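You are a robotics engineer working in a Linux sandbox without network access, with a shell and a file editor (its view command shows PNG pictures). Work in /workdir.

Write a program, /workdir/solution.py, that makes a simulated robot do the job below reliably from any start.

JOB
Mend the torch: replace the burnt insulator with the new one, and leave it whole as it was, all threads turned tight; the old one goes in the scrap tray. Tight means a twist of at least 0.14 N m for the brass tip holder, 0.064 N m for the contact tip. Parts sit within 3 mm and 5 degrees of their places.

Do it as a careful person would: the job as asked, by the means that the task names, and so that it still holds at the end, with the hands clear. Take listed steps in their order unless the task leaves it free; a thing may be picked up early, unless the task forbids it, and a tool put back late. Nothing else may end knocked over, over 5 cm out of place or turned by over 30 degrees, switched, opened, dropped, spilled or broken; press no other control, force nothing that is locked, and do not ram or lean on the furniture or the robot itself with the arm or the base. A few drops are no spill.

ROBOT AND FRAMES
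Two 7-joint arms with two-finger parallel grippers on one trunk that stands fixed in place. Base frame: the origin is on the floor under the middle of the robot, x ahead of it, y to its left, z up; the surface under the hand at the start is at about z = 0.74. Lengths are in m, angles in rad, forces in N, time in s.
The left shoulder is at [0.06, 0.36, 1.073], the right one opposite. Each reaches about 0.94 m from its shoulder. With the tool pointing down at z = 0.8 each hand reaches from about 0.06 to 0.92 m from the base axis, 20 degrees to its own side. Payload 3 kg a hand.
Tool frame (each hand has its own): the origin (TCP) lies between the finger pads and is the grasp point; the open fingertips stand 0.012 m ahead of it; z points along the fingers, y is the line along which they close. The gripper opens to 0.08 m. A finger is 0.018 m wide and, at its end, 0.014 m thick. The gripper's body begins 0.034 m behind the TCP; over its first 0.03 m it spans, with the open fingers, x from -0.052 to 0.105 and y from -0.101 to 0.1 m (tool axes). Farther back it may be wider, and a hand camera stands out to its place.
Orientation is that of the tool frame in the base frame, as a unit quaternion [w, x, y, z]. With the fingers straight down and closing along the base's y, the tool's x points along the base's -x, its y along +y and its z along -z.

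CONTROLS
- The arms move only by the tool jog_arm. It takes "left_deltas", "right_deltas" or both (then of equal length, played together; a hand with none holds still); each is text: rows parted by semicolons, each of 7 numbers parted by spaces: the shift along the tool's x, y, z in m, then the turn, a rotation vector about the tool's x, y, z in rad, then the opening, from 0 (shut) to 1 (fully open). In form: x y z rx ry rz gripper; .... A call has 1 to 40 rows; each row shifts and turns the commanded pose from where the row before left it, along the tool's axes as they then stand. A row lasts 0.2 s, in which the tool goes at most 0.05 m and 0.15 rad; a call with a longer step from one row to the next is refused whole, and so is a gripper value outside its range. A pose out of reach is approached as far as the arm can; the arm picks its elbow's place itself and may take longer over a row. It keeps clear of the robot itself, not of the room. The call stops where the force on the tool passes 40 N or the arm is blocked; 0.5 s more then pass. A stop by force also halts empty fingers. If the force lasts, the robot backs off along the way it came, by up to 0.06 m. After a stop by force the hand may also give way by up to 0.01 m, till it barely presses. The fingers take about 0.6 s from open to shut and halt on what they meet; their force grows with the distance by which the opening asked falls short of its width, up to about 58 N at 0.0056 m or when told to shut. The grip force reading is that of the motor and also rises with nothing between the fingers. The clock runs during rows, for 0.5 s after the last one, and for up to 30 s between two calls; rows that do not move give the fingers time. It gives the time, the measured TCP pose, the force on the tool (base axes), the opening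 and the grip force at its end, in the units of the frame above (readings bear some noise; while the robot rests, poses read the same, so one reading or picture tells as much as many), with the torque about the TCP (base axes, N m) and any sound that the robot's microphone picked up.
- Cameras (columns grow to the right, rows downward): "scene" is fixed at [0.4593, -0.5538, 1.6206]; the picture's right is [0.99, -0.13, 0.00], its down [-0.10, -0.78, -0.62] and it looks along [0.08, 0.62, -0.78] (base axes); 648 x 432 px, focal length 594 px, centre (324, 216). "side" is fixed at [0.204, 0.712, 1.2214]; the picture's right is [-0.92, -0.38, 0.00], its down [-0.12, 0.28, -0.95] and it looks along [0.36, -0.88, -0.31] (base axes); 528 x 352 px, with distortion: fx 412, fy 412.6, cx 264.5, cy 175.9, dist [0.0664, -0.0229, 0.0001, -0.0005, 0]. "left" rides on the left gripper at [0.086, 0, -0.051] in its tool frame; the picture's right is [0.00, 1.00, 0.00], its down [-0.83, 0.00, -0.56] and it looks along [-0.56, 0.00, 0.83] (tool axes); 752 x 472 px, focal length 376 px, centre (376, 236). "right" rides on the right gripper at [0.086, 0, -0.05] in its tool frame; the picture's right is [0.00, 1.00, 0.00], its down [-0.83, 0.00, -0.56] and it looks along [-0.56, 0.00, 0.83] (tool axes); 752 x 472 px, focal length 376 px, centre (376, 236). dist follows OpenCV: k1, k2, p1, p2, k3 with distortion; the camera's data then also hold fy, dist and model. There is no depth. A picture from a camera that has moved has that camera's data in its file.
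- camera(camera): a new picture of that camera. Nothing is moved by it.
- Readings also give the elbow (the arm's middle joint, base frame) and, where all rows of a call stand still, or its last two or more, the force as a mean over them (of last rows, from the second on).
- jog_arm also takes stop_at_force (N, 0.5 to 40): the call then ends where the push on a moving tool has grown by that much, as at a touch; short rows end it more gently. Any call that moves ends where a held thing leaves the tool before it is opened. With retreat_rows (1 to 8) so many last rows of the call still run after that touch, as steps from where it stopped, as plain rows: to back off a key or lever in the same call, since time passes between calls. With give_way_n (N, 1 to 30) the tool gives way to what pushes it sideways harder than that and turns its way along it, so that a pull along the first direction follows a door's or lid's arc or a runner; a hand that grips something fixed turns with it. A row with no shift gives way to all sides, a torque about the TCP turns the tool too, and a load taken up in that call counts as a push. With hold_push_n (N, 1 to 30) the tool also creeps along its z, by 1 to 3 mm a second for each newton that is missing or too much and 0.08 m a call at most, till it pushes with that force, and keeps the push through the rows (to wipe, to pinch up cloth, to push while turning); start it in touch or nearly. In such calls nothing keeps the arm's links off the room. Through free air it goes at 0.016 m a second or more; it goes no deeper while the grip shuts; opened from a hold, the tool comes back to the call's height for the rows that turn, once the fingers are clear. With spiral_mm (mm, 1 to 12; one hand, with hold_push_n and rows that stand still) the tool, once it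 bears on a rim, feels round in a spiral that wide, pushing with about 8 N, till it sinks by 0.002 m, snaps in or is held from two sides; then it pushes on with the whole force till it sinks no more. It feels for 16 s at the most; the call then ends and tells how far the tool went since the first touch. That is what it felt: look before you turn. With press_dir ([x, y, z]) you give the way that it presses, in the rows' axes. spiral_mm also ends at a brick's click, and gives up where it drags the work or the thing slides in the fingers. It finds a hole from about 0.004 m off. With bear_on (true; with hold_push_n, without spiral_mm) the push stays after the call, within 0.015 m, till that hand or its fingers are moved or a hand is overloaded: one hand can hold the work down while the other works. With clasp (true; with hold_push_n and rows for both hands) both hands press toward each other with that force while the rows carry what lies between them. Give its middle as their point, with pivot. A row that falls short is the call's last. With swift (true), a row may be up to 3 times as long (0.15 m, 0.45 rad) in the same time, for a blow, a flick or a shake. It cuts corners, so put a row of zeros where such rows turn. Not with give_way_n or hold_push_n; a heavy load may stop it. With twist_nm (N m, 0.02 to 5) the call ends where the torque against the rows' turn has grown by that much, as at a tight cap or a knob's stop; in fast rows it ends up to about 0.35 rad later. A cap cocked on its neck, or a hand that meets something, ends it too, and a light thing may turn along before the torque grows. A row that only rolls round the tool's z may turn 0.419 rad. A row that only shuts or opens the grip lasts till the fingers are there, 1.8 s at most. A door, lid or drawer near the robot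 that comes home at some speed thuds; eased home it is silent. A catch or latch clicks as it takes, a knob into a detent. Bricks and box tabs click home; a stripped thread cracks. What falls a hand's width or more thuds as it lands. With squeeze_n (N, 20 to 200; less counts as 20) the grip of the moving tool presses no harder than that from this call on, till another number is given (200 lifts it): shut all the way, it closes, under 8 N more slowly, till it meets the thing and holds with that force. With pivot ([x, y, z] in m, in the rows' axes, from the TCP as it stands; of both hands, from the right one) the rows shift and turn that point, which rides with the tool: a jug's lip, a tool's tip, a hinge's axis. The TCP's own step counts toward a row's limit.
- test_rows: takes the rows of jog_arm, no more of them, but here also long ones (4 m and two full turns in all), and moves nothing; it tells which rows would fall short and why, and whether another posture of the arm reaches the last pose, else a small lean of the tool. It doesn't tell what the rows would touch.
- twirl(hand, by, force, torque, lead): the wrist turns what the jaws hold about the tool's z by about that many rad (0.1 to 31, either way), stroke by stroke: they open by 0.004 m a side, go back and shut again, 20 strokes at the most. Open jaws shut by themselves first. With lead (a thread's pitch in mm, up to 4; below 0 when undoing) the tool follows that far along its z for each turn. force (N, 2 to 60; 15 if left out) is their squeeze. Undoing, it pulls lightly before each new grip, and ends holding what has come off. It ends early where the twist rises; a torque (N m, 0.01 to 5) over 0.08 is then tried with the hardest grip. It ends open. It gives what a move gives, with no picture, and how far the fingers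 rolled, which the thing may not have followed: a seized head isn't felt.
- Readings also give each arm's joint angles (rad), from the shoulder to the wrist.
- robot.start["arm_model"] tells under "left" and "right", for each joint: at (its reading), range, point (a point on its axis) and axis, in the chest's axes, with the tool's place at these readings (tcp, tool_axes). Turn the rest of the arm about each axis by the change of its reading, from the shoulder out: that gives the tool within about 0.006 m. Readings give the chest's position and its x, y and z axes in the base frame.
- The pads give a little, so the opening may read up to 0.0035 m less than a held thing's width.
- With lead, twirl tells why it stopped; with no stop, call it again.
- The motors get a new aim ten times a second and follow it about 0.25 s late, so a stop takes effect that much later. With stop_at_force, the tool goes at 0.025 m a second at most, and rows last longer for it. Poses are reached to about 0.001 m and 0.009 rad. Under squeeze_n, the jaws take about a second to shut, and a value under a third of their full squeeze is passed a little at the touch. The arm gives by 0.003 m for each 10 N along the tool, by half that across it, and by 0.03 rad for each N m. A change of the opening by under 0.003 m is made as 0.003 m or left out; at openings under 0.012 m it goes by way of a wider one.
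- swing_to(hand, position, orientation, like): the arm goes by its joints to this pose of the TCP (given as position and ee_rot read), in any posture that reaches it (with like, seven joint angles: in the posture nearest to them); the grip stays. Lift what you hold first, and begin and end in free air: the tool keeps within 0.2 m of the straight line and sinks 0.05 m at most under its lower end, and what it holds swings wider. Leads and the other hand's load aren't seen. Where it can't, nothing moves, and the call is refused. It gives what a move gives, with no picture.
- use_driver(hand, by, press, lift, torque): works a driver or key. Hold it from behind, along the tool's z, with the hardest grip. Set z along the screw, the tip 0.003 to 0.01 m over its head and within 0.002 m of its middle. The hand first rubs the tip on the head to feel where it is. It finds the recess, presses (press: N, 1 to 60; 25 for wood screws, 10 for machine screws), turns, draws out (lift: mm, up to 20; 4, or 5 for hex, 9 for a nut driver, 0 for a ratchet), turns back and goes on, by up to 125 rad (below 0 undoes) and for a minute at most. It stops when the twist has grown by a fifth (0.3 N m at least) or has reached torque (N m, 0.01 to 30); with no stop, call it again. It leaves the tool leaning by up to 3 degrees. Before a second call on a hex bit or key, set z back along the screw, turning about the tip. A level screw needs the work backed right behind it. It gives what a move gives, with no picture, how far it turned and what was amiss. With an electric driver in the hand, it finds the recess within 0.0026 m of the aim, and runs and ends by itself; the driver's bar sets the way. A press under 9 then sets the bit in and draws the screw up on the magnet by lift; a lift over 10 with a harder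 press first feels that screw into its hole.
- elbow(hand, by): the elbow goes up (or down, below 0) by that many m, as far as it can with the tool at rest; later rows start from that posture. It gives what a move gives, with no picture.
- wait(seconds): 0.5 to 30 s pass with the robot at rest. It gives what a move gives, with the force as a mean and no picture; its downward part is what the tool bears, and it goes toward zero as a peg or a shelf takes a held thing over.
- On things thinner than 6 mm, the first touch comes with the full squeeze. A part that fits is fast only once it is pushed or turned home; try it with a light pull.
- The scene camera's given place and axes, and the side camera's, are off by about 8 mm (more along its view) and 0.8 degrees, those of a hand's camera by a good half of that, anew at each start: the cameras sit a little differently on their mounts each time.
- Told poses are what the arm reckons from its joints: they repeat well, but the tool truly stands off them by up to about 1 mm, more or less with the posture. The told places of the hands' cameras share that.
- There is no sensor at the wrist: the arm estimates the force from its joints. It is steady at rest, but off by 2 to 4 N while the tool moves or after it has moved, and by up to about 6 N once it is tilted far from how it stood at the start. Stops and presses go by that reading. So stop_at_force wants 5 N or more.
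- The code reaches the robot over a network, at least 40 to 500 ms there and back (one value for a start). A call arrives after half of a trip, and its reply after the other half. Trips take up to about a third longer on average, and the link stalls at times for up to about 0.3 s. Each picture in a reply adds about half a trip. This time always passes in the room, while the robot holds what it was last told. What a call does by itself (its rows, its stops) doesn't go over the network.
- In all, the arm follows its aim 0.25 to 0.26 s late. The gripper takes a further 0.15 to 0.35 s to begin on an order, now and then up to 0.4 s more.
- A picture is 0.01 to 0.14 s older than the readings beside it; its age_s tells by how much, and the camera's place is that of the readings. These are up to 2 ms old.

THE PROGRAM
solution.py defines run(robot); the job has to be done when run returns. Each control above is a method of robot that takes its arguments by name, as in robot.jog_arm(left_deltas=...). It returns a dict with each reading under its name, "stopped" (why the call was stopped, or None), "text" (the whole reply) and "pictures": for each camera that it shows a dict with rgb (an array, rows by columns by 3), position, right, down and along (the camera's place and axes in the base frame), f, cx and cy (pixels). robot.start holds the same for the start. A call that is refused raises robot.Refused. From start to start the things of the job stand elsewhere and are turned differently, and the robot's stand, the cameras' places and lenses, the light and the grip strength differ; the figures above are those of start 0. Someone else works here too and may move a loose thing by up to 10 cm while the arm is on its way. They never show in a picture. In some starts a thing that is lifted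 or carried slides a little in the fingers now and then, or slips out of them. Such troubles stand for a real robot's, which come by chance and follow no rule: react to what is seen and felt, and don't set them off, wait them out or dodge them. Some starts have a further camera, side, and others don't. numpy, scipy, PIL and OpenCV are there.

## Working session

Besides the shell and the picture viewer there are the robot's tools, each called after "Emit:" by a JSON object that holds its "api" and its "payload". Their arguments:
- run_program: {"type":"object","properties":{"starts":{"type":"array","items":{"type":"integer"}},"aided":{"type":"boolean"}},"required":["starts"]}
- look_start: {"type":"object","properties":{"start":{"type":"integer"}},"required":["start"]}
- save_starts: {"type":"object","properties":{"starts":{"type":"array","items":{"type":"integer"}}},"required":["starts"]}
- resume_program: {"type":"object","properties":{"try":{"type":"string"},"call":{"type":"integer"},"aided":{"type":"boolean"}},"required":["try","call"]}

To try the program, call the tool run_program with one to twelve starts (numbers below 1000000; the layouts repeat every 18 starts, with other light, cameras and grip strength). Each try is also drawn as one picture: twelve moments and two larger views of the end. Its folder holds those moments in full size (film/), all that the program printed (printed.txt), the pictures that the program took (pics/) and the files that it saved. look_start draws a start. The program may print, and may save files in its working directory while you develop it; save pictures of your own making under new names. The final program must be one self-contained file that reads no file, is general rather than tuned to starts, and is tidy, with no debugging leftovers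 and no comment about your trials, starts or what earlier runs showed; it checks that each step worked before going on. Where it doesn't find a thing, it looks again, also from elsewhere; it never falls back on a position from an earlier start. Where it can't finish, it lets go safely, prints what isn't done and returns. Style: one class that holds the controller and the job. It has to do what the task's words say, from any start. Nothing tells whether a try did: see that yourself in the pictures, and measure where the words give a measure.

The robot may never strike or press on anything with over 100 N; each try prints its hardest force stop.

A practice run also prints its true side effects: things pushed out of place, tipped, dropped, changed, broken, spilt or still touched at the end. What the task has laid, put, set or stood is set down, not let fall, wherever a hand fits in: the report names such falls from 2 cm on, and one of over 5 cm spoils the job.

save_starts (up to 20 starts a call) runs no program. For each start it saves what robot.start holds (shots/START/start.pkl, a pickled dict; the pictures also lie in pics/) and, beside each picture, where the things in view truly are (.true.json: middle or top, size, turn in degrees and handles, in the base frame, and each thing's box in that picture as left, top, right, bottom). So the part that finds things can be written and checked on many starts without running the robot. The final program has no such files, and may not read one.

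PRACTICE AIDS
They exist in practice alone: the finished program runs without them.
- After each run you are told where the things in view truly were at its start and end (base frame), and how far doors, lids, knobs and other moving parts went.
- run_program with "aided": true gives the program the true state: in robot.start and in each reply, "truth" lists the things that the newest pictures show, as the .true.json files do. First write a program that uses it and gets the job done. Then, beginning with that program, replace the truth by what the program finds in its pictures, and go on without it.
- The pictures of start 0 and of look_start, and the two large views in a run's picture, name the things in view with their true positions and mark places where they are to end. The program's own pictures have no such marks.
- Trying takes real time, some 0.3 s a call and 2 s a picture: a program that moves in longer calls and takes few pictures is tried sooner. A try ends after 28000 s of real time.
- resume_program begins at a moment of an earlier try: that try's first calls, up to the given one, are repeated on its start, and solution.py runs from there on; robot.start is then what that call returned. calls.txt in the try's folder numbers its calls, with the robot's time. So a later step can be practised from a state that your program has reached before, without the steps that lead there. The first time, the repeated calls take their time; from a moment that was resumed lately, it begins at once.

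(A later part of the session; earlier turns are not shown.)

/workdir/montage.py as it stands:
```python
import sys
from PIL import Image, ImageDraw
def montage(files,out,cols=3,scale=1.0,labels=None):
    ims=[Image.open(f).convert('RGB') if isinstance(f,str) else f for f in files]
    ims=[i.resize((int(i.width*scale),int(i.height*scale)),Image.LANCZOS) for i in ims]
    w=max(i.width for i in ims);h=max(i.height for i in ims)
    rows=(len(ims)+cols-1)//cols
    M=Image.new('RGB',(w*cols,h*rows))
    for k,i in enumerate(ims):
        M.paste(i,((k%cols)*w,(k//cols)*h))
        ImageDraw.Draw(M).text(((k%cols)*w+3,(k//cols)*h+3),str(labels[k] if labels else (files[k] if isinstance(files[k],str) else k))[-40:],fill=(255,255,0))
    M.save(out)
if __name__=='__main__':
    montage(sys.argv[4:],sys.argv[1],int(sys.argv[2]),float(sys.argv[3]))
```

```bash
cd /workdir; sed -n 420,830p main.py
```

```text
    def share(self, views, colour, points):
        """For each row of points, the share that shows this colour, averaged over the views."""
        shares = []
        for view in views:
            pixels = self.project(view, points)
            seen = self.sample(self.mask(view, colour).astype(np.float32), pixels) * self.in_view(view, pixels)
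            shares.append(seen.mean(-1))
        return np.mean(shares, axis=0)

    def patches(self, view, colour, z, join=3):
        """The outlines of this colour's patches, laid on a height, largest first; and whether each is wholly seen."""
        mask = cv2.morphologyEx(self.mask(view, colour), cv2.MORPH_OPEN, np.ones((2, 2)))
        mask = cv2.morphologyEx(mask, cv2.MORPH_CLOSE, np.ones((join, join)))
        found = []
        for contour in cv2.findContours(mask, cv2.RETR_EXTERNAL, cv2.CHAIN_APPROX_SIMPLE)[0]:
            if cv2.contourArea(contour) > 25:
                outline = self.on_level(view, contour[:, 0], z)[:, :2].astype(np.float32)
                found.append(SimpleNamespace(outline=outline, area=cv2.contourArea(outline), pixels=contour[:, 0],
                                             whole=self.in_view(view, contour[:, 0]).all()))
        return sorted(found, key=lambda patch: -patch.area)

    def find_box(self, views, colour, z, half):
        """The frame (x, y, heading of its length) of the patch most like a rectangle of this colour and size, or None."""
        best, least = None, .025
        for view in views:
            for patch in self.patches(view, colour, z, join=7)[:3]:
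                centre, size, angle = cv2.minAreaRect(patch.outline)
                misfit = np.abs(np.sort(size)[::-1] - 2 * np.array(half)).max()
                if patch.whole and misfit < least:
                    best, least = np.array([*centre, np.radians(angle + (90 if size[1] > size[0] else 0))]), misfit
        return best

    def from_above(self, view, image, height=0.):
        """An image of this view, laid on the map of the table."""
        return cv2.remap(image, self.project(view, MAP + height * UP).astype(np.float32), None, cv2.INTER_LINEAR)

    def overviews(self, poses):
        """Pictures of the table from these poses, each with a map of what has changed since the first from there."""
        self.use("right")
        views = []
        for pose in poses:
            self.travel(pose)
            self.set_gap(.08)
            view = self.look()
            tints = self.from_above(view, view.tint * np.float32([1, 1, .3]), .01)
            first = self.first_maps.setdefault(pose, tints)
            shifted = [np.roll(first, shift, (0, 1)) for shift in product((-1, 0, 1), repeat=2)]
            view.changed = np.min([np.linalg.norm(tints - old, axis=-1) for old in shifted], axis=0) > .1
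            views.append(view)
        if poses is OVERVIEWS[0]:
            bare = np.max([self.from_above(view, self.mask(view, "table")) for view in views], axis=0)
            self.bare = CELL * cv2.distanceTransform(cv2.medianBlur(bare, 3), cv2.DIST_L2, 5)
        return views

    # ------------------------------------------------------------------ the fixed things

    def find_torch(self, views):
        """The place of the torch's axis, where two views agree on a copper column, or None."""
        grid = np.mgrid[.3:.95:.003, -.5:.4:.003]
        places = grid.reshape(2, -1).T
        columns = np.stack([np.insert(places, 2, z, axis=1) for z in np.linspace(.875, .92, 6)], axis=1)
        shares = np.sort([self.share([view], "copper", columns) for view in views], axis=0)[-2:].sum(0)
        smooth = cv2.GaussianBlur(shares.reshape(grid.shape[1:]), (0, 0), 2)
        return places[np.argmax(smooth)] if shares.max() > 1.3 else None

    def find_heading(self, views, axis):
        """The way from the torch's axis to its clamp: the one in which its plate covers the table."""
        headings = np.radians(np.arange(-180, 180, 1))
        shares = []
        for spread in (-.004, .004):
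            points, normals = self.rectangle((0, 0, 0), PLATE_AHEAD, PLATE_HALF, PLATE_TOP)
            turned = (points + spread * normals) @ Rotation.from_euler("Z", -headings[:, None]).as_matrix()
            shares.append(self.share(views, "table", turned + [*axis, 0]))
        return headings[np.argmax(shares[1] - shares[0])]

    def rectangle(self, frame, ahead, half, z):
        """Points along the sides of a level rectangle, and their outward normals."""
        points, normals = [], []
        for axis in (0, 1):
            for sign in (-1, 1):
                for offset in np.arange(.005 - half[1 - axis], half[1 - axis] - .004, .005):
                    local = np.roll([sign * half[axis], offset], axis)
                    points.append([*self.point_on(frame, ahead + local[0], local[1]), z])
                    normals.append([*self.point_on((0, 0, frame[2]), *np.roll([sign, 0], axis)), 0])
        return np.array(points), np.array(normals)

    def outlines(self, rack, torch=None):
        """Edges to fit: points, outward normals, colour channel, and +1 where the inside is the brighter."""
        points, normals = self.rectangle(rack, 0, RACK_HALF, RACK_TOP)
        ends = np.abs(normals[:, :2] @ self.point_on((0, 0, rack[2]), 1)) > .5
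        edges = [(points[some], normals[some], 2, 1) for some in (~ends, ends)]
        if torch is not None:
            edges += [(*self.rectangle(torch[2:], PLATE_AHEAD, PLATE_HALF, PLATE_TOP), 2, 1),
                      (CIRCLE * MOUTH_RADIUS + [*torch[:2], TORCH_TOP], CIRCLE, 0, -1)]
        return edges

    def trace(self, view, points, normals, channel, sign, reach):
        """Looks for the edge within reach of each point. Gives which were found, where, and the normals there."""
        pixels = self.project(view, points)
        tangents = self.project(view, points + 1e-4 * np.cross([0, 0, 1], normals)) - pixels
        across = tangents[:, ::-1] * [1, -1] / np.linalg.norm(tangents, axis=1, keepdims=True).clip(1e-9)
        across *= np.sign(((self.project(view, points + 1e-4 * normals) - pixels) * across).sum(1, keepdims=True))
        seen = np.flatnonzero(self.in_view(view, pixels))
        if not len(seen):
            return seen, pixels[seen], across[seen]
        distance = np.median(np.linalg.norm(points[seen] - view.origin, axis=1))
        limit = max(2.5, reach * view.focal / distance)
        steps = np.arange(-limit - 2, limit + 2.01, .25)
        profiles = self.sample(view.rgb[..., channel], pixels[seen, None] + steps[:, None] * across[seen, None])
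        slopes = (-4 * sign * gaussian_filter1d(profiles, 3, axis=1, order=1))[:, 8:-8]
        peak = slopes.argmax(1)
        good = (slopes.max(1) > 5) & (peak > 0) & (peak < slopes.shape[1] - 1)
        seen, peak, slopes = seen[good], peak[good], slopes[good]
        before, at, after = (slopes[np.arange(len(peak)), peak + shift] for shift in (-1, 0, 1))
        offsets = steps[8 + peak] + .125 * (before - after) / np.minimum(before - 2 * at + after, -1e-9)
        return seen, pixels[seen] + offsets[:, None] * across[seen], across[seen]

    def adjust(self, views, reaches, state, free):
        """Fits the first `free` values of the state to the edges in these views, and counts the points that then fit.

        The state is the camera's mount (6), the rack (3) and, if given, the nozzle's mouth (2) and the torch's plate (3).
        """
        state = np.array(state)

        def edges_at(values):
            values = np.r_[values, state[free:]]
            return self.outlines(values[6:9], values[9:] if len(values) > 9 else None)

        def errors(values):
            edges = edges_at(values)
            return [((self.project(view, edges[kind][0][seen], values[:6]) - pixels) * across).sum(1)
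                    for view, kind, seen, pixels, across in traces]

        for reach in reaches:
            traces = [(view, kind, *self.trace(view, *edge, reach))
                      for view in views for kind, edge in enumerate(edges_at(state[:free]))]
            state[:free] = least_squares(lambda values: np.r_[np.concatenate(errors(values)), values[:6] / .005],
                                         state[:free], loss="cauchy", f_scale=.5, x_scale=1e-3, max_nfev=15).x
            self.mount[self.hand] = state[:6].copy()
        fitting = np.zeros(4)
        for (_, kind, *_), error in zip(traces, errors(state[:free])):
            fitting[kind] += (np.abs(error) < 1).sum()
        return state, fitting

    def find_mouth(self, views, near):
        """The middle of the nozzle's mouth: a bright rim round a dark bore."""
        centres = np.mgrid[-.014:.0141:.0005, -.014:.0141:.0005].reshape(2, -1).T + near
        contrast = np.zeros(len(centres))
        for view in views:
            for radius, sign in ((MOUTH_RADIUS + .001, 1), (MOUTH_RADIUS - .001, -1)):
                pixels = self.project(view, np.insert(centres, 2, TORCH_TOP, axis=1)[:, None] + radius * CIRCLE)
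                contrast += sign * self.sample(np.log(view.rgb[..., 0] + 10), pixels).mean(1)
        return centres[np.argmax(contrast)]

    def survey(self):
        """Finds the torch and the rack, first roughly, then to a fraction of a millimetre."""
        self.hand = "left"
        views = []
        for poses in OVERVIEWS:
            views += self.overviews(poses)
            axis, rack = self.find_torch(views), self.find_box(views, "blue", RACK_TOP, RACK_HALF)
            if axis is not None and rack is not None:
                break
        else:
            raise RuntimeError("the torch and its rack were not found")
        self.torch, self.rack = np.r_[axis, self.find_heading(views, axis)], rack
        self.note_scenery(views)
        for turn in (0, .4):
            over_torch = [self.look((*axis, .985, self.bearing("right", axis) + yaw - turn, 0))
                          for yaw in (-.9, .4, 1.6, 2.8)]
            over_rack = [self.look((*rack[:2], .95, self.bearing("right", rack) + yaw - turn, 0)) for yaw in (3.1, 1.6, 0)]
            close = over_torch + over_rack
            rack = self.find_box(views + close, "blue", RACK_TOP, RACK_HALF)
            state, _ = self.adjust(close + views, (.012, .008, .005, .003, .002), np.r_[np.zeros(6), rack], 9)
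            mouth = self.find_mouth(over_torch, axis)
            state = np.r_[state, mouth, mouth, self.find_heading(close, mouth)]
            state, fitting = self.adjust(close, (.002, .001, .001), state, len(state))
            if (fitting > (140, 12, 100, 60)).all():
                break
        else:
            raise RuntimeError("the torch and its rack could not be measured")
        self.rack, self.axis, self.torch = state[6:9], state[9:11], state[11:]
        ends = np.array([[*self.point_on(self.rack, sign * RACK_HOLE), RACK_TOP] for sign in (1, -1)])
        brightness = sum(self.sample(view.tint[..., 2], self.project(view, ends)) for view in over_rack[::2])
        self.rack[2] += np.pi * (brightness[0] > brightness[1])
        self.note_scenery(views)
        self.places[NEW] = SimpleNamespace(foot=next(self.likely_spots(views, NEW)), axis=UP)

    def work_with(self, hand):
        """Changes hands; the left camera's mount is first fitted to the torch and the rack, known by now."""
        self.use(hand)
        if not self.mount[hand].any():
            place = (min(self.torch[0], .62), self.torch[1] + .08)
            views = [self.look((*place, 1.03, yaw, 0)) for yaw in (-.2, -1.4, -2.6)]
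            self.adjust(views, (.009, .006, .004, .002, .0015), np.r_[np.zeros(6), self.rack, self.axis, self.torch], 6)

    def note_scenery(self, views):
        """Notes the tray, the green label plate and the leaflet, as far as these views show them."""
        tray = self.find_box(views, "red", TRAY_RIM - .004, TRAY_HALF)
        if tray is not None:
            self.tray = tray
            self.scenery["tray"] = [self.block(tray, 0, 0, TRAY_HALF, TRAY_FLOOR)] + [
                wall for sign in (-1, 1) for wall in (
                    self.block(tray, sign * TRAY_HALF[0], 0, (.005, TRAY_HALF[1]), TRAY_RIM + .003),
                    self.block(tray, 0, sign * TRAY_HALF[1], (TRAY_HALF[0], .005), TRAY_RIM + .003))]
        labels = [patch for view in views for patch in self.patches(view, "green", TABLE + .004, join=7)[:1]
                  if patch.whole and patch.area > .001]
        if labels:
            centre, size, angle = cv2.minAreaRect(sorted(labels, key=lambda patch: patch.area)[len(labels) // 2].outline)
            self.scenery["label"] = [(*centre, np.radians(angle), size[0] / 2, size[1] / 2, .004, TABLE + .015)]
        self.note_leaflet(views)

    def note_leaflet(self, views):
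        """The leaflet leans back from the straight edge of its paper that is nearest to the torch."""
        feet = []
        for patch in [patch for view in views for patch in self.patches(view, "paper", TABLE)[:1] if patch.area > .03]:
            corners = cv2.approxPolyDP(cv2.convexHull(patch.outline), .006, True)[:, 0].astype(float)
            for first, second in zip(corners, np.roll(corners, -1, axis=0)):
                middle, across = (first + second) / 2, (second - first)[::-1] * [-1, 1]
                back = across * np.sign(across @ (corners.mean(0) - middle))
                if .15 < np.linalg.norm(back) < 2.2 * LEAFLET_HALF and back @ (middle - self.torch[:2]) > 0:
                    merit = np.linalg.norm(back) / 2 - np.linalg.norm(middle - self.torch[:2])
                    feet.append((merit, (*middle, np.arctan2(back[1], back[0]))))
        if feet:
            frame = max(feet)[1]
            offsets = np.arange(-.35, .35, .004)
            margin = np.array([[(*self.point_on(frame, depth, offset), TABLE + depth / LEAFLET_SLOPE)
                                for depth in (.002, .004, .006)] for offset in offsets])
            paper = offsets[self.share(views, "paper", margin) > .15]
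            low, high = (paper.min(), paper.max()) if len(paper) else (0, 0)
            half = max(LEAFLET_HALF, 2 * LEAFLET_HALF - (high - low) / 2) + .005
            depths = (-.004, .012, .03, .05, .08, .145)
            self.scenery["leaflet"] = [self.block(frame, .15, (low + high) / 2, (.15 - front, half),
                                                  TABLE + .005 + back / LEAFLET_SLOPE)
                                       for front, back in zip(depths, depths[1:])]

    # ------------------------------------------------------------------ matching a part's shape

    @staticmethod
    @lru_cache
    def sketch(part):
        """Points on a part's edges about its middle (x toward the eye, z along its axis) and the edges' directions;
        then, for every 5 degrees between its axis and the line of sight, how much edge each point shows."""
        heights, radii = np.array(part.rims).T
        points, ways = [], []
        for height, radius in (*part.rims, *zip((0, heights[-1]), part.bores)):
            for angle in np.linspace(0, 2 * np.pi, int(2 * np.pi * radius / .003), endpoint=False):
                points.append([radius * np.cos(angle), radius * np.sin(angle), height])
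                ways.append([-.003 * np.sin(angle), .003 * np.cos(angle), 0])
        for height, side in product(np.arange(.0012, heights[-1], .002), (-1, 1)):
            below, above = np.interp([height - 1e-5, height + 1e-5], heights, radii)
            points.append([0, side * below, height])
            ways.append([0, side * (above - below) * 100, .002])
        points, ways = np.array(points), np.array(ways)
        slants = np.radians(np.arange(0, 181, 5))
        sights = np.column_stack([np.sin(slants), 0 * slants, np.cos(slants)])
        rays = points[:, None] + sights[:, None, None] * np.geomspace(.001, .06, 20)[:, None]
        inside = np.hypot(rays[..., 0], rays[..., 1]) < np.interp(rays[..., 2], heights, radii, left=0, right=0) - .0002
        weights = ~inside.any(-1) * np.linalg.norm(np.cross(ways, sights[:, None]), axis=-1)
        return points - heights[-1] / 2 * UP, ways, weights / weights.sum(1, keepdims=True)

    @staticmethod
    def edge_map(view):
        """For each pixel the direction of the edge there, as cosine and sine of twice its angle; zero where none is."""
        logs = cv2.GaussianBlur(np.log(view.rgb + 10), (0, 0), .8)
        dx, dy = (cv2.Sobel(logs, cv2.CV_32F, *order, scale=1 / 8) for order in ((1, 0), (0, 1)))
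        strength = cv2.dilate((dx * dx + dy * dy).mean(-1), np.ones((3, 3))) + .02 ** 2
        return np.dstack([(dy * dy - dx * dx).mean(-1), -2 * (dx * dy).mean(-1)]) * (view.clear / strength)[..., None]

    def drawing(self, view, part, middles, axes):
        """The pixels and weighted directions of the part's edges, for each way it may lie."""
        points, ways, weights = self.sketch(part)
        sights = self.unit(self.camera(view)[0] - middles)
        aside = self.unit(np.cross(axes, sights + 1e-6))
        frames = np.stack([np.cross(aside, axes), aside, axes], axis=1)
        places = middles[:, None] + points @ frames
        pixels = self.project(view, places)
        dx, dy = np.moveaxis(self.unit(self.project(view, places + ways @ frames / 10) - pixels), -1, 0)
        slants = np.degrees(np.arccos((sights * axes).sum(1).clip(-1, 1)))
        return pixels, np.dstack([dx * dx - dy * dy, 2 * dx * dy]) * weights[np.rint(slants / 5).astype(int), :, None]

    @staticmethod
    def unit(vectors):
        return vectors / np.linalg.norm(vectors, axis=-1, keepdims=True).clip(1e-12)

    def likeness(self, views, blur, part, middles, axes):
        """For each way the part may lie, the share of its edges that the views show."""
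        total = 0
        for view in views:
            pixels, strokes = self.drawing(view, part, middles, axes)
            found = cv2.remap(view.edges[blur], pixels.astype(np.float32), None, cv2.INTER_LINEAR)
            total = total + (found * strokes).sum((1, 2))
        return total / len(views)

    def guesses(self, views, part, near):
        """The eight most promising ways (middle, axis) for the part to lie near a place."""
        ups, turns = np.linspace(-1, 1, 400), np.arange(400) * np.pi * (3 - np.sqrt(5))
        axes = np.column_stack([np.sqrt(1 - ups ** 2) * np.cos(turns), np.sqrt(1 - ups ** 2) * np.sin(turns), ups])
        grid = np.mgrid[-18:19, -18:19, -12:13].reshape(3, -1).T * .0015 + near
        scores = np.zeros((len(axes), len(grid)), np.float32)
        for view in views:
            pixels, strokes = self.drawing(view, part, np.tile(near, (len(axes), 1)), axes)
            offsets = np.rint((pixels - self.project(view, near)) / 2).astype(int)
            reach = np.abs(offsets).max()
            centres = np.rint(self.project(view, grid) / 2).astype(int)
            corner = centres.min(0)
            window = cv2.warpAffine(view.edges[0][::2, ::2], np.c_[np.eye(2), reach - corner],
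                                    (centres.max(0) - corner + 2 * reach + 1).tolist())
            columns, rows = (centres - corner).T
            for score, offset, stroke in zip(scores, offsets + reach, strokes):
                stamp = np.zeros((2 * reach + 1, 2 * reach + 1, 2), np.float32)
                np.add.at(stamp, (offset[:, 1], offset[:, 0]), stroke)
                score += cv2.matchTemplate(window, stamp, cv2.TM_CCORR)[rows, columns]
        heights, radii = np.array(part.rims).T
        lowest = ((heights - heights[-1] / 2) * axes[:, 2:] - radii * np.hypot(axes[:, :1], axes[:, 1:2])).min(1)
        scores[lowest[:, None] + grid[:, 2] < TABLE - .003] = -1
        for other, place in self.places.items():
            scores[:, np.linalg.norm(grid - self.middle(other, place), axis=1) < .012] = -1
        guesses = []
        for index in np.argsort(-scores.max(1)):
            middle, axis = grid[scores[index].argmax()], axes[index]
            if all(axis @ old_axis < .94 or np.linalg.norm(middle - old) > .004 for old, old_axis in guesses):
                guesses.append((middle, axis))
                if len(guesses) == 8:
                    break
        return guesses

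    def refine(self, views, part, middle, axis, shift=.0015, turn=.08):
        """Homes in on the best likeness near a guess. Gives that likeness, the middle and the axis."""
        noise = np.random.default_rng(0).normal(size=(15, 2, 100, 3)) * .83 ** np.arange(15)[:, None, None, None]
        for count, (shifts, turns) in enumerate(noise):
            middles, axes = middle + shifts * shift, self.unit(axis + turns * turn)
            likeness = self.likeness(views, count // 5, part, middles, axes)
            best = np.argsort(-likeness)[:8]
            middle, axis = middles[best].mean(0), self.unit(axes[best].mean(0))
        return likeness[best].mean(), middle, axis

    def match(self, views, part, near):
        """The place (foot, axis) near here that looks most like the part, and whether it stands upright on a floor."""
        for view in views:
            edges = self.edge_map(view)
            view.edges = [cv2.GaussianBlur(edges, (0, 0), 1.5), cv2.GaussianBlur(edges, (0, 0), .7), edges]
        fits = [self.refine(views, part, *guess) for guess in self.guesses(views, part, near)]
        likeness, middle, axis = max(fits, key=lambda fit: fit[0])
        half = part.rims[-1][0] / 2
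        if part.bores[0] == part.bores[1] and axis[2] < 0:
            axis = -axis
        floor = min((TABLE, TRAY_FLOOR, PLATE_TOP, RACK_TOP), key=lambda z: abs(z + half - middle[2]))
        upright = axis[2] > np.cos(.12) and abs(floor + half - middle[2]) < .002
        if upright:
            _, middle, axis = self.refine(views, part, np.r_[middle[:2], floor + half], UP, np.array([.001, .001, 0]), 0)
        return SimpleNamespace(foot=middle - half * axis, axis=axis, upright=upright, likeness=likeness)

    # ------------------------------------------------------------------ loose parts

    @staticmethod
    def width(part):
        return 2 * part.rims[0][1]

    @staticmethod
    def middle(part, place):
        return place.foot + part.rims[-1][0] / 2 * place.axis

    def hidden(self, eye, points, blocks):
        """The share of these points that the blocks hide from the eye."""
        lines = points[:, None] + np.linspace(0, 1, 120)[1:, None] * (eye - points)[:, None]
        return (self.room(lines, blocks) < 0).any(1).mean()

    def likely_spots(self, views, part):
        """The three places at which these views most agree on a patch of the part's colour, above all a new one."""
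        known = [self.rim_points(other, place.foot, place.axis) for other, place in self.places.items()]
        known.append(np.vstack([[*self.axis, z] + .015 * CIRCLE for z in (.83, TORCH_TOP)]))
        maps = []
        for view in views:
            unknown = view.clear * self.apart_from(view, known, 2).astype(np.float32)
            coloured = self.from_above(view, unknown * self.mask(view, part.colour), .01)
            weights = coloured * .04 + view.changed * (coloured + .12 * self.from_above(view, unknown, .01))
            maps.append(cv2.GaussianBlur(weights, (0, 0), .008 / CELL) - cv2.GaussianBlur(weights, (0, 0), .03 / CELL))
        table = cv2.fillConvexPoly(np.zeros_like(self.bare), cv2.convexHull(cv2.findNonZero(self.bare // .02)), 1)
        table *= self.room(MAP + .001 * UP, self.scenery.get("leaflet", [])) > -.01
        evidence = np.sqrt(np.clip(maps, 0, None)).mean(0) * table
        for _ in range(3):
            spot = MAP[np.unravel_index(evidence.argmax(), evidence.shape)]
            evidence[np.linalg.norm(MAP - spot, axis=-1) < .03] = 0
            yield spot

    def leads(self, part):
        """Places where the part may lie: where it was last seen, then what looks like it from above."""
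        if part in self.places:
            yield self.middle(part, self.places.pop(part))
        for poses in OVERVIEWS:
            views = self.overviews(poses)
            self.note_scenery(views)
            for spot in self.likely_spots(views, part):
                yield spot + (.012 + part.rims[-1][0] / 4) * UP

    def viewpoints(self, middle):
        """The hand and two poses from which it sees a place closely, from two sides, with little in the way."""
        rim = middle + .014 * np.array([[1, 0, 0], [0, 1, 0], [-1, 0, 0], [0, -1, 0], [0, 0, .5]])
        tall = [block for block in self.obstacles() if block[6] > TRAY_RIM]
        choices = [(np.inf, self.hand, [])]
        for hand in SHOULDER:
            poses = np.array([(0, 0, 0, yaw, lean) for yaw in YAWS[::3] for lean in (-.3, 0, .3)] * 2)
            distances = np.repeat([.16, .22], len(poses) // 2)
            axes = self.rotation(poses)
            eyes = middle - distances[:, None] * (axes @ [-.56, 0, .83])
            poses[:, :3] = eyes - axes @ [.086, 0, -.051]
            usable = self.reachable(hand, poses) & (poses[:, 2] > 2 * middle[2] - TABLE + .04)
            usable &= self.clearance(hand, poses - [0, 0, .01, 0, 0], .08) > .015
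            if usable.sum() > 1:
                poses, eyes, distances = poses[usable], eyes[usable], distances[usable]
```

```bash
cd /workdir; sed -n 830,1222p main.py
```

```text
                poses, eyes, distances = poses[usable], eyes[usable], distances[usable]
                costs = np.array([4 * self.hidden(eye, rim, tall) for eye in eyes]) + 4 * distances + .3 * np.abs(poses[:, 4])
                sights = self.unit(eyes - middle)
                pairs = (costs + costs[:, None] + 4 * np.clip(sights @ sights.T - .7, 0, None)
                         + .05 * np.abs(poses[:, 3] - poses[:, 3, None]))
                pair = poses[list(np.unravel_index(pairs.argmin(), pairs.shape))]
                choices.append((pairs.min() + .8 * (hand == "left"), hand, pair))
        return min(choices, key=lambda choice: choice[0])[1:]

    def locate(self, part):
        """Searches the table for a loose part and measures how it lies."""
        for near in self.leads(part):
            hand, poses = self.viewpoints(near)
            if len(poses):
                self.work_with(hand)
                self.travel(poses[0])
                self.set_gap(.08)
                place = self.match([self.look(pose) for pose in poses], part, near)
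                if place.likeness > .35:
                    return place
        raise RuntimeError(f"the {part.name} was not found")

    @staticmethod
    def holds(part, axis):
        """Ways for the pads to hold a part whose axis lies so in the tool: its foot in the tool, its width, a cost."""
        heights = np.arange(.0005, part.rims[-1][0], .001)
        radii = np.interp(heights, *np.array(part.rims).T)
        for height, aside in product(heights[1::3], (0, -.005, .005)):
            foot = np.array([aside, 0, .007]) - height * axis
            line = foot + heights[:, None] * axis
            between = (np.abs(line[:, 0]) < .009) & (line[:, 2] < FINGERTIP)
            radius = radii[between].max()
            contact = (between & (radii > radius - .0004) & (line[:, 2] > -.009)).sum()
            if contact > 3 and (line[:, 2] - radii * abs(axis[0])).min() > -.030:
                yield foot, 2 * radius, .0004 * max(0, 9 - contact) + .3 * abs(aside) + .02 * abs(height - heights.mean())

    def standing(self, part, foot, axis):
        """The lean at which the hand can put down a part held like this most nearly upright, and the tilt that is left."""
        axes = self.rotation(np.column_stack([np.zeros((len(LEANS), 4)), LEANS]))[:, 2]
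        room = (self.hand_points(.03) @ axes.T).min(0) - (self.rim_points(part, foot, axis) @ axes.T).min(0)
        tilts = np.arccos((axes @ axis).clip(-1, 1))
        best = np.argmin(tilts + 100 * np.clip(.0015 - room, 0, None) + 5 * (room < .0005))
        return LEANS[best], tilts[best]

    def plan_grasp(self, part, place, hands):
        """The hand, pose, finger gap and width with which to take a loose part; `plain` if that is its usual grip."""
        across = np.arctan2(place.axis[1], place.axis[0])
        groups = [YAWS] if abs(place.axis[2]) > np.cos(.2) else [[across + turns * np.pi] for turns in range(-2, 3)]
        options = []
        for yaws, lean in product(groups, LEANS):
            axes = self.rotation([(0, 0, 0, yaw, lean) for yaw in yaws])
            axis = self.unit(place.axis @ axes[0] * [1, 0, 1])
            holds = [(foot, width, .003 + cost + .003 * abs(lean) + .012 * self.standing(part, foot, axis)[1])
                     for foot, width, cost in self.holds(part, axis)]
            if place.upright and lean == 0:
                holds.append((part.grip * UP, self.width(part), 0))
            for (foot, width, cost), (spare, penalty) in product(holds, ((.012, 0), (.007, .002), (.004, .005))):
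                for yaw, position in zip(yaws, place.foot - axes @ foot):
                    options.append((*position, yaw, lean, round(width + spare, 3), cost + penalty, width, cost == 0))
        options = np.array(options)
        for pose in self.missed:
            options[(np.abs(options[:, :5] - pose) < (.02, .02, .02, .35, .2)).all(1), 6] += .004
        plans = []
        for rank, hand in enumerate(hands):
            best, merit = self.choose(hand, options[:, :5], options[:, 5], options[:, 6] + .004 * rank, .006)
            if best is not None:
                gap, _, width, plain = options[best, 5:]
                plans.append(SimpleNamespace(hand=hand, pose=options[best, :5], gap=gap, width=width, plain=plain, merit=merit))
        if not plans:
            raise RuntimeError(f"the {part.name} lies where no hand can take it")
        return max(plans, key=lambda plan: plan.merit)

    def pick_up(self, part, hands=("right", "left")):
        """Takes a loose part in its usual grip with the first of these hands; from a free spot if it lies awkwardly."""
        for _ in range(7):
            place = self.places[part] = self.locate(part)
            plan = self.plan_grasp(part, place, hands)
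            self.work_with(plan.hand)
            top = self.rim_points(part, place.foot, place.axis)[:, 2].max()
            self.travel([*plan.pose[:2], max(top, plan.pose[2]) + .03, *plan.pose[3:]])
            self.set_gap(plan.gap)
            if self.take(part, plan.pose, place, plan.width):
                del self.places[part]
                self.go(z=plan.pose[2] + .022, step=.005)
                if part is BURNT or (plan.plain and plan.hand == hands[0]):
                    return
                self.set_aside()
            else:
                self.missed.append(plan.pose)
        raise RuntimeError(f"the {part.name} could not be picked up")

    # ------------------------------------------------------------------ taking and putting

    def take(self, part, pose, place, width=None):
        """From right above, goes down to a part and grips it. Tells whether it is in the fingers."""
        width = width or self.width(part)
        above, gap = self.aim[self.hand][2], self.gap[self.hand]
        if self.lower(pose[2], step=.004) < .003:
            axes, position = self.rotation(pose), self.measured()[:3]
            self.shut()
            if self.grips(width):
                self.held = SimpleNamespace(part=part, width=width, foot=(place.foot - position) @ axes,
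                                            axis=place.axis @ axes)
                self.held.foot[1] -= (self.middle(part, place) - position) @ axes[:, 1]
                return True
            self.set_gap(gap)
        self.go(z=above, step=.008)
        return False

    def let_go(self, spare=.009):
        """Takes the weight off the hand and opens it. Gives the place where the part was left."""
        pose = self.measured()
        self.go(z=pose[2])
        held, self.held = self.held, None
        self.set_gap(held.width + spare)
        axes = self.rotation(self.aim[self.hand])
        return SimpleNamespace(foot=pose[:3] + axes @ held.foot, axis=axes @ held.axis)

    def resting_poses(self, spots, floor, leans):
        """The poses, for each spot, lean and yaw, at which the held part rests on a floor with its middle over the spot."""
        poses = np.array([(*spot, floor, yaw, lean) for spot in spots for lean in leans for yaw in YAWS])
        axes = self.rotation(poses)
        poses[:, :2] -= (axes @ self.middle(self.held.part, self.held))[:, :2]
        poses[:, 2] -= (axes[:, 2] @ self.rim_points(self.held.part, self.held.foot, self.held.axis).T).min(1)
        return poses

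    def set_down(self, pose, peg=False, spare=.009):
        """Sets the held part down with the hand at this pose, lets go and rises clear of it."""
        part = self.held.part
        self.carry(pose + [0, 0, .025, 0, 0])
        short = self.slip_on(pose[2] - .001) if peg else self.lower(pose[2] - .002)
        if short > .02:
            raise RuntimeError(f"something is in the way of the {part.name}")
        place = self.places[part] = self.let_go(spare)
        place.foot[2] -= self.aim[self.hand][2] - pose[2]
        place.pose = self.aim[self.hand].copy()
        place.pose[2] = pose[2]
        self.go(z=self.rim_points(part, place.foot, place.axis)[:, 2].max() + .025, step=.008)

    def set_aside(self):
        """Stands the held part on a free spot in reach of both hands, as nearly upright as the grip allows."""
        spots = self.bare_spots(.08, (self.aim[self.hand], .1), ((.5, -.05), .15))
        poses = np.column_stack([spots, np.tile([TABLE, 0, 0], (len(spots), 1))])
        spots = spots[self.reachable("left", poses) & self.reachable("right", poses)][::4]
        lean, _ = self.standing(self.held.part, self.held.foot, self.held.axis)
        poses = self.resting_poses(spots, TABLE, [lean])
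        best, _ = self.choose(self.hand, poses, self.held.width + .012, np.arange(len(poses)) // len(YAWS) * .0005, .01)
        if best is None:
            raise RuntimeError(f"there is no room to set the {self.held.part.name} down")
        self.set_down(poses[best])

    def park(self):
        """Stands the held part on its peg of the rack."""
        poses = self.resting_poses([self.point_on(self.rack, self.held.part.peg)], RACK_TOP, [0])
        best, _ = self.choose("right", poses, self.held.width + .012, 0, .012)
        if best is None:
            return self.set_aside()
        self.set_down(poses[best], peg=True)

    def fetch(self, part):
        """Takes a part from where the hand has left it."""
        place = self.places[part]
        self.use("right")
        self.travel([*place.pose[:2], place.foot[2] + part.rims[-1][0] + .025, *place.pose[3:]])
        self.set_gap(self.width(part) + .012)
        if not self.take(part, place.pose, place):
            raise RuntimeError(f"the {part.name} is not where it was left")
        del self.places[part]
        self.go(z=place.pose[2] + .022, step=.004)

    def scrap(self):
        """Stands the held part in the tray, with the other hand if this one does not reach."""
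        if self.tray is None:
            raise RuntimeError("the scrap tray was not found")
        for _ in range(2):
            spots = [self.point_on(self.tray, ahead) for ahead in (0, -.02, .02)]
            poses = self.resting_poses(spots, TRAY_FLOOR, LEANS[3:-3])
            costs = .01 * np.abs(poses[:, 4]) + .003 * (np.arange(len(poses)) >= len(poses) / 3)
            best, _ = self.choose(self.hand, poses, self.held.width + .007, costs, .006)
            if best is not None:
                break
            self.set_aside()
            self.pick_up(BURNT, ["left" if self.hand == "right" else "right"])
        else:
            raise RuntimeError("the scrap tray is out of reach")
        self.carry(poses[best] + [0, 0, .055, 0, 0])
        self.set_down(poses[best], spare=.007)
        round_it = np.r_[self.places[BURNT].foot[:2], TRAY_FLOOR] + .022 * CIRCLE
        if self.share([self.look()], "table", round_it) > .1:
            raise RuntimeError("the scrap tray is not where it was")

    # ------------------------------------------------------------------ work on the torch

    def over_torch(self, z):
        """The right hand's pose on the torch's axis."""
        return np.array([*self.axis, z, self.bearing("right", self.axis) + 1.1, 0])

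    @staticmethod
    def top_under(part):
        """The top of what a part goes over on the torch."""
        return TORCH_TOP if part is NOZZLE else STUB_TOP

    def hover(self, top, gap):
        """Brings the empty right hand over the torch, clear of this height, with the fingers at a gap."""
        self.use("right")
        pose = self.over_torch(top + .022)
        if np.linalg.norm(self.aim["right"][:2] - self.axis) > .005:
            self.go(z=max(self.aim["right"][2], pose[2], TORCH_TOP + .03), step=.03)
            self.travel(self.over_torch(max(pose[2], TORCH_TOP + .03)))
        self.go(z=pose[2], step=.01)
        self.go(pose, turn=.4)
        self.reset_aim()
        self.set_gap(gap)

    def feel(self, part, above=0., force=TOUCH):
        """Bears on a part on the torch with the fingertips. Gives how far it sits above its place; below 0 if missing."""
        gap, height = part.probe
        top = max(part.home + part.rims[-1][0] + above, STUB_TOP)
        self.hover(top, gap)
        depth = .004 + (force - TOUCH) * .0003
        offset = self.lower(part.home + height + FINGERTIP - depth, force=force) - depth
        self.go(z=top + .022, step=.01)
        return offset

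    def take_off(self, part, offset=0.):
        """Takes the topmost part off the torch, where it sits so far above its place."""
        foot = part.home + offset
        self.hover(max(foot + part.rims[-1][0], STUB_TOP), self.width(part) + .012)
        if part is HOLDER:
            foot = self.unscrew(foot)
        pose = self.over_torch(foot + part.grip)
        if not self.take(part, pose, SimpleNamespace(foot=np.r_[self.axis, foot], axis=UP)):
            raise RuntimeError(f"the {part.name} could not be gripped on the torch")
        clear = self.top_under(part) + part.grip
        self.go(z=min(clear, pose[2] + .026), step=.003)
        self.go(z=clear + .018, step=.008)
        if self.aim["right"][2] < clear:
            raise RuntimeError(f"the {part.name} does not come off")

    def stroke(self, start, end, squeeze):
        """One turn of the wrist on the tip holder: back with open fingers, grip, and round; each to a height and yaw."""
        self.set_gap(.028)
        self.go(z=start[0], yaw=start[1], turn=.4)
        self.shut(squeeze)
        if not self.grips(self.width(HOLDER)):
            raise RuntimeError("the tip holder is not between the fingers")
        self.go(z=end[0], yaw=end[1], turn=.4)

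    def is_fast(self):
        """Tries what the fingers grip with a light pull, and tells whether it stayed."""
        z, before = self.aim[self.hand][2], self.measured()[2]
        self.go(z=z + .004, step=.002)
        rise = self.measured()[2] - before
        self.go(z=z, step=.002)
        return rise < .002

    def unscrew(self, foot):
        """Turns the tip holder off its thread and leaves it standing there. Gives the height of its foot."""
        low, high = self.bearing("right", self.axis) + YAW_RANGE["right"]
        loose = max(foot, HOLDER.home + THREAD_LENGTH)
        if self.lower(foot + HOLDER.grip, step=.004) > .003:
            raise RuntimeError("the fingers could not get down to the tip holder")
        for _ in range(9):
            before, foot = foot, min(loose, foot + PITCH * (high - low) / (2 * np.pi))
            self.stroke((before + HOLDER.grip, low), (foot + HOLDER.grip, high), FULL_SQUEEZE)
            if foot == loose and not self.is_fast():
                self.set_gap(.028)
                self.hover(foot + HOLDER.rims[-1][0], .028)
                return foot
        raise RuntimeError("the tip holder does not come loose")

    def screw_on(self):
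        """Runs the tip holder, which the hand has set on its thread, down to its seat."""
        low, high = self.bearing("right", self.axis) + YAW_RANGE["right"]
        z = HOLDER.home + THREAD_LENGTH + HOLDER.grip - .0015
        self.go(z=self.aim["right"][2] - .0007, yaw=low, turn=.3)
        self.let_go()
        self.hover(HOLDER.home + THREAD_LENGTH + HOLDER.rims[-1][0], .028)
        if self.lower(z, step=.004) > .003:
            raise RuntimeError("the tip holder does not sit on its thread")
        for _ in range(5):
            self.stroke((z + PITCH * (high - low) / (2 * np.pi), high), (z, low), LIGHT_SQUEEZE)
        self.shut()
        if not self.is_fast():
            raise RuntimeError("the tip holder's thread did not take")
        self.set_gap(.028)

    def tighten(self, name, z, width, twist=None):
        """Proves the twist, if one is given; then turns on till the pads slip, so that nothing backs off."""
        for count in range(5 if twist else 0):
            self.hover(TORCH_TOP, .028)
            self.lower(z, step=.004)
            self.reading = self.robot.twirl(hand="right", by=2, force=58, torque=twist, lead=PITCH * 1000)
            proved = "rose to the torque" in str(self.reading["stopped"])
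            self.aim["right"], self.aim_is_exact["right"], self.gap["right"] = self.measured(), False, 0.
            self.set_gap(.028)
            if proved:
                break
            if count == 4:
                raise RuntimeError(f"the {name} does not get tight")
        self.hover(TORCH_TOP, .028)
        self.lower(z, step=.004)
        self.shut()
        if not self.grips(width):
            raise RuntimeError(f"the {name} is not between the fingers")
        self.go(yaw=self.aim["right"][3] - 1.2, turn=.08)
        self.set_gap(.028)

    def put_on(self):
        """Sets the held part in its place on the torch, and feels whether it sits there."""
        part = self.held.part
        pose = self.over_torch(part.home + THREAD_LENGTH * (part is HOLDER))
        pose[:3] -= self.rotation(pose) @ self.held.foot
        self.carry(pose + [0, 0, self.top_under(part) + .02 - part.home, 0, 0])
        if part is NOZZLE:
            short = self.lower(pose[2])
            if short < .035:
                short = self.lower(pose[2] - .006, step=.001, force=FIRM_PUSH)
        else:
            short = self.slip_on(pose[2] - .001)
        if short > .024:
            raise RuntimeError(f"the {part.name} does not go on")
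        if part is HOLDER:
            self.screw_on()
            self.tighten(part.name, part.home + part.grip, self.width(part), HOLDER_TWIST)
            self.tighten("contact tip", TIP_GRIP, TIP_WIDTH, TIP_TWIST)
            self.tighten(part.name, part.home + part.grip, self.width(part))
        else:
            self.let_go()
        offset = self.feel(part, above=.025)
        if offset > .0015:
            offset = self.feel(part, offset, FIRM_PUSH)
        if abs(offset) > .0018:
            raise RuntimeError(f"the {part.name} does not sit in its place")

    # ------------------------------------------------------------------ the job

    def recover(self, part):
        """Takes a part up again after a mishap: from the torch if it is there, or else from wherever it lies."""
        if part not in self.places:
            offset = self.feel(part, above=.05)
            if offset > -.002:
                return self.take_off(part, offset)
        elif part is BURNT:
            self.note_scenery(self.overviews(OVERVIEWS[0]))
        self.pick_up(part)

    def back_off(self):
        """Frees the hand after a mishap, setting down what it still holds."""
        self.aim[self.hand], self.aim_is_exact[self.hand] = self.measured(), False
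        if not self.held:
            self.gap[self.hand], gap = 0., self.reading[self.hand + "_finger_gap"]
            self.set_gap(min(.08, gap + .008))
        on_torch = self.axis is not None and np.linalg.norm(self.aim[self.hand][:2] - self.axis) < .02
        self.go(z=max(self.aim[self.hand][2] + .03, (TORCH_TOP + .06) * on_torch), step=.008)
        if self.held:
            self.set_aside()

    def transfer(self, part, get, put):
        """Gets a part and puts it in its next place; after a mishap, finds it and tries again."""
        self.stem = self.top_under(part)
        for attempt in range(5):
            try:
                if attempt:
                    self.back_off()
                (self.recover if attempt else get)(part)
                return put()
            except (RuntimeError, self.robot.Refused) as mishap:
                print(f"Mishap: {mishap}")
        raise RuntimeError(f"the {part.name} could not be brought to its place")

    def run(self):
        steps = [(f"take the {part.name} off", part, self.take_off, self.park) for part in PARKED]
        steps += [("scrap the burnt insulator", BURNT, self.take_off, self.scrap),
                  ("fit the new insulator", NEW, self.pick_up, self.put_on)]
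        steps += [(f"put the {part.name} back", part, self.fetch, self.put_on) for part in PARKED[::-1]]
        try:
            self.survey()
            while steps:
                self.transfer(*steps[0][1:])
                steps.pop(0)
            print("The torch is mended and the burnt insulator is in the scrap tray.")
        except (RuntimeError, self.robot.Refused) as trouble:
            print(f"Stopped: {trouble}. Not done: {', '.join(step[0] for step in steps)}.")
        try:
            self.back_off()
            self.travel(REST[self.hand])
        except (RuntimeError, self.robot.Refused) as trouble:
            print(f"The hand could not be withdrawn: {trouble}.")


def run(robot):
    TorchRepair(robot).run()
```

```bash
cd /workdir; cat dev.py exp_slip.py lg.py rp.py ed.py
```

```text
# ---- practice only: logs every call with the truth beside it
import pickle as _pickle, time as _time, traceback as _tb
np.set_printoptions(suppress=True, precision=4, linewidth=200)
_NOTES = []
def _note(*a, show=False):
    line = ' '.join(str(x) for x in a); _NOTES.append(line)
    if show: print(line, flush=True)
class _Spy:
    def __init__(s, robot):
        s.r = robot; s.start = robot.start; s.Refused = robot.Refused; s.log = []; s.job = None; s.t = 0; s.hook = None
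    def __getattr__(s, name):
        def call(**k):
            try: out = getattr(s.r, name)(**k)
            except s.Refused as e:
                _note('  [%d] REFUSED' % len(s.log), name, str(e)[:150], show=True); raise
            s.t = out.get('time', s.t)
            held = s.job.held if s.job else None
            s.log.append(dict(n=len(s.log) + 1, call=name, args=k, where=[f.name for f in _tb.extract_stack()[:-1] if f.name not in ('wrapped', 'transfer')][-7:],
                              out={a: b for a, b in out.items() if a != 'pictures'},
                              held=held and (held.part.name, held.foot.copy(), held.axis.copy())))
            heard = [l for l in out['text'].split('\n') if l.startswith('heard')]
            stop = out.get('stopped') or ''
            if heard or stop:
                hard = 'lower' not in s.log[-1]['where'] and name != 'twirl' and stop and 'slip_on' not in s.log[-1]['where']
                _note('  [%d t=%.0f]' % (len(s.log), s.t), '/'.join(s.log[-1]['where'][-5:-1]), heard, stop[:110], show=bool(hard or any('thud' in h or 'crack' in h for h in heard)))
            return out
        return call
def _wrap(job, spy, name, fmt):
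    f = getattr(job, name)
    def wrapped(*a, **k):
        t = _time.process_time(); r = f(*a, **k)
        _note('[%d]' % len(spy.log), name, fmt(a, k, r), 'cpu %.1f' % (_time.process_time() - t)); return r
    setattr(job, name, wrapped)
def run(robot):
    spy = _Spy(robot); job = spy.job = TorchRepair(spy)
    _wrap(job, spy, 'feel', lambda a, k, r: '%s %s %.1f' % (a[0].name, a[2:], r * 1000))
    _wrap(job, spy, 'slip_on', lambda a, k, r: '%.1f' % (r * 1000))
    _wrap(job, spy, 'match', lambda a, k, r: '%s near %s -> %s %s up %s like %.2f' % (a[1].name, a[2], job.middle(a[1], r), r.axis, r.upright, r.likeness))
    _wrap(job, spy, 'plan_grasp', lambda a, k, r: r)
    _wrap(job, spy, 'adjust', lambda a, k, r: r)
    if '_experiment' in globals(): _experiment(job, spy)
    try: job.run()
    except Exception: print(_tb.format_exc())
    finally:
        _note('calls', len(spy.log), 'time', spy.t, 'cpu', int(_time.process_time()), show=True)
        _note('calls axis', job.axis, 'torch', job.torch, 'rack', job.rack, 'mount', job.mount, 'tray', job.tray)
        _pickle.dump(spy.log, open('log.pkl', 'wb')); open('notes.txt', 'w').write('\n'.join(_NOTES) + '\n')


# ---- practice only: lets go of carried parts at random moments, to exercise the recovery
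def _experiment(job, spy):
    rng = np.random.default_rng(int(abs(spy.start['right_position'][0]) * 1e4) + int(spy.start['pictures']['right']['rgb'].sum()) % 100000)
    real = spy.r; state = dict(left=None)
    class Dropper:
        def __getattr__(s, name): return getattr(real, name)
        def jog_arm(s, **k):
            key = job.hand + '_deltas'
            if state['left'] is not None and job.held and job.gap[job.hand] == 0 and 'hold_push_n' not in k:
                rows = [r.split() for r in k[key].split(';')]
                for i, r in enumerate(rows):
                    state['left'] -= np.linalg.norm([float(x) for x in r[:3]])
                    if state['left'] < 0:
                        state['left'] = None
                        rows = rows[:i + 2]
                        for r2 in rows[i:]: r2[6] = str((job.held.width + .006) / .08)
                        out = real.jog_arm(**{key: ';'.join(' '.join(r) for r in rows)})
                        real.wait(seconds=.5)
                        out = real.jog_arm(**{key: '0 0 0 0 0 0 0'})
                        _note('DROP', len(spy.log), job.held.part.name, np.array(out[job.hand + '_position']), show=True)
                        return dict(out, stopped='the held thing left the tool')
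            return real.jog_arm(**k)
    spy.r = Dropper()
    transfer = job.transfer
    def wrapped(*a):
        state['left'] = rng.uniform(0, .5) if rng.random() < _CHANCE else None
        return transfer(*a)
    job.transfer = wrapped
_CHANCE = .5
import pickle,sys,glob,numpy as np
from scipy.spatial.transform import Rotation as Rot
np.set_printoptions(suppress=True,precision=1,linewidth=220)
N={'gas nozzle':('gas nozzle',.0345),'tip holder':('brass tip holder',.0125),'diffuser':('diffuser',.009),'nozzle ring':('steel nozzle ring',.0055),'burnt insulator':('burnt insulator',.01),'new insulator':('new insulator',.01)}
def rd(n): 
    n=str(n).split('.'); d=glob.glob('runs/%03d_start%s'%(int(n[0]),n[1] if len(n)>1 else '*'))[0]; return d,pickle.load(open(d+'/log.pkl','rb'))
if __name__=='__main__':
  d,L=rd(sys.argv[1]); a,b=(int(sys.argv[2]),int(sys.argv[3])) if len(sys.argv)>2 else (0,9999)
  watch=sys.argv[4:] 
  for e in L:
    if not a<=e['n']<=b: continue
    o=e['out']; s='%d %s %s'%(e['n'],e['call'][:4],'/'.join(w for w in e['where'][:-1] if w not in('run','jog','<module>')))[:48]
    s=s.ljust(48)
    h='left' if 'left_deltas' in e['args'] or e['args'].get('hand')=='left' else 'right'
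    if h+'_position' in o:
        p=np.array(o[h+'_position']);R=Rot.from_quat(np.roll(o[h+'_ee_rot'],-1)).as_matrix()
        s+=' t%.0f %s p%s y%.2f F%s g%.1f/%.0f'%(o['time'],h[0],p*1000,np.arctan2(-R[0,1],R[1,1]),np.array(o[h+'_wrist_force']),o[h+'_finger_gap']*1000,o[h+'_grip_force'])
    for t in o.get('truth',[]):
        if 'centre' in t and ((e['held'] and N[e['held'][0]][0] in t['name']) or any(w in t['name'] for w in watch)):
            s+=' |%s %s y%d t%s'%(t['name'][:5],(np.array(t['centre'])*1000).astype(int),t['yaw'],t.get('tilt'))
            if e['held'] and N[e['held'][0]][0] in t['name'] and h+'_position' in o: s+=' d%s'%(((np.array(t['centre'])-p)@R-e['held'][1]-N[e['held'][0]][1]*e['held'][2])*1000)
    print(s,'STOP' if o.get('stopped') else '',*[l for l in o['text'].split('\n') if l.startswith('heard')])
"""offline access to a logged run"""
import pickle,json,glob,numpy as np,cv2,importlib
from types import SimpleNamespace
from PIL import Image
import main,lg
from off import load
from montage import montage
np.set_printoptions(suppress=True,precision=4,linewidth=200)
class Run:
    def __init__(s,n):
        s.dir,s.L=lg.rd(n); s.start=int(s.dir.split('start')[1])
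        s.files=sorted([f for f in glob.glob(s.dir+'/pics/*.png') if '/000_' not in f],key=lambda f:int(f.split('/')[-1].split('_')[0]))
        txt=open((glob.glob(s.dir+'/notes.txt')+[s.dir+'/printed.txt'])[0]).read(); import re
        last=txt[txt.rindex('calls '):]
        num=lambda key:np.array([float(x) for x in re.search(key+r"[^\[]*\[([^\]]*)\]",last).group(1).replace(',',' ').split()])
        j=s.job=main.TorchRepair(SimpleNamespace(start=s.reading(1)))
        j.axis,j.torch,j.rack=num('axis'),num('torch'),num('rack'); j.mount={'left':num("'left'"),'right':num("'right'")}
    def reading(s,n):
        return [e['out'] for e in s.L if e['n']<=n and 'time' in e['out']][-1]
    def pics(s,where=''):
        return [e['n'] for e in s.L if e['call']=='camera' and where in '/'.join(e['where'])]
    def view(s,n):
        e=s.L[n-1]; h=e['args']['camera']; j=s.job; j.reading=s.reading(n); j.hand=h
        j.held=None
        if e['held']:
            part=[p for p in vars(main).values() if isinstance(p,main.Part) and p.name==e['held'][0]][0]
            j.held=SimpleNamespace(part=part,width=j.width(part),foot=e['held'][1],axis=e['held'][2])
        v=j.view(load(s.files[s.pics().index(n)]),h); v.truth={t['name']:t for t in e['out'].get('truth',[])}; v.n=n
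        return v
    def overlay(s,v,P,half=90,S=4,mask=None,dots=None):
        im=cv2.resize(v.rgb.astype(np.uint8),None,fx=S,fy=S,interpolation=cv2.INTER_CUBIC)
        uv=(s.job.project(v,P)+.5)*S-.5
        for u in uv: cv2.circle(im,tuple(int(x) for x in u.round()),1,(255,0,255),-1)
        if dots is not None:
            for u in (dots+.5)*S-.5: cv2.circle(im,tuple(int(x) for x in u.round()),1,(0,255,255),-1)
        c=((uv.max(0)+uv.min(0))/2).astype(int); h=half*S
        return Image.fromarray(im).crop((c[0]-h,c[1]-h,c[0]+h,c[1]+h))
def rebuilt(n,part=None):
    r=Run(n); j=r.job; vs=[r.view(k) for k in r.pics()[:5]]; j.held=None; j.hand='right'
    j.note_scenery(vs); r.first=vs
    bare=np.max([j.from_above(v,j.mask(v,'table')) for v in vs],axis=0); j.bare=main.CELL*cv2.distanceTransform(cv2.medianBlur(bare,3),cv2.DIST_L2,5)
    return r,j
class Ed:
    def __init__(e,f='main.py'): e.f=f; e.s=open(f).read()
    def rep(e,a,b):
        assert e.s.count(a)==1,(e.s.count(a),a); e.s=e.s.replace(a,b)
    def between(e,a,b,new):
        i=e.s.index(a); j=e.s.index(b,i+1); e.s=e.s[:i]+new+e.s[j:]
    def save(e): open(e.f,'w').write(e.s)
```

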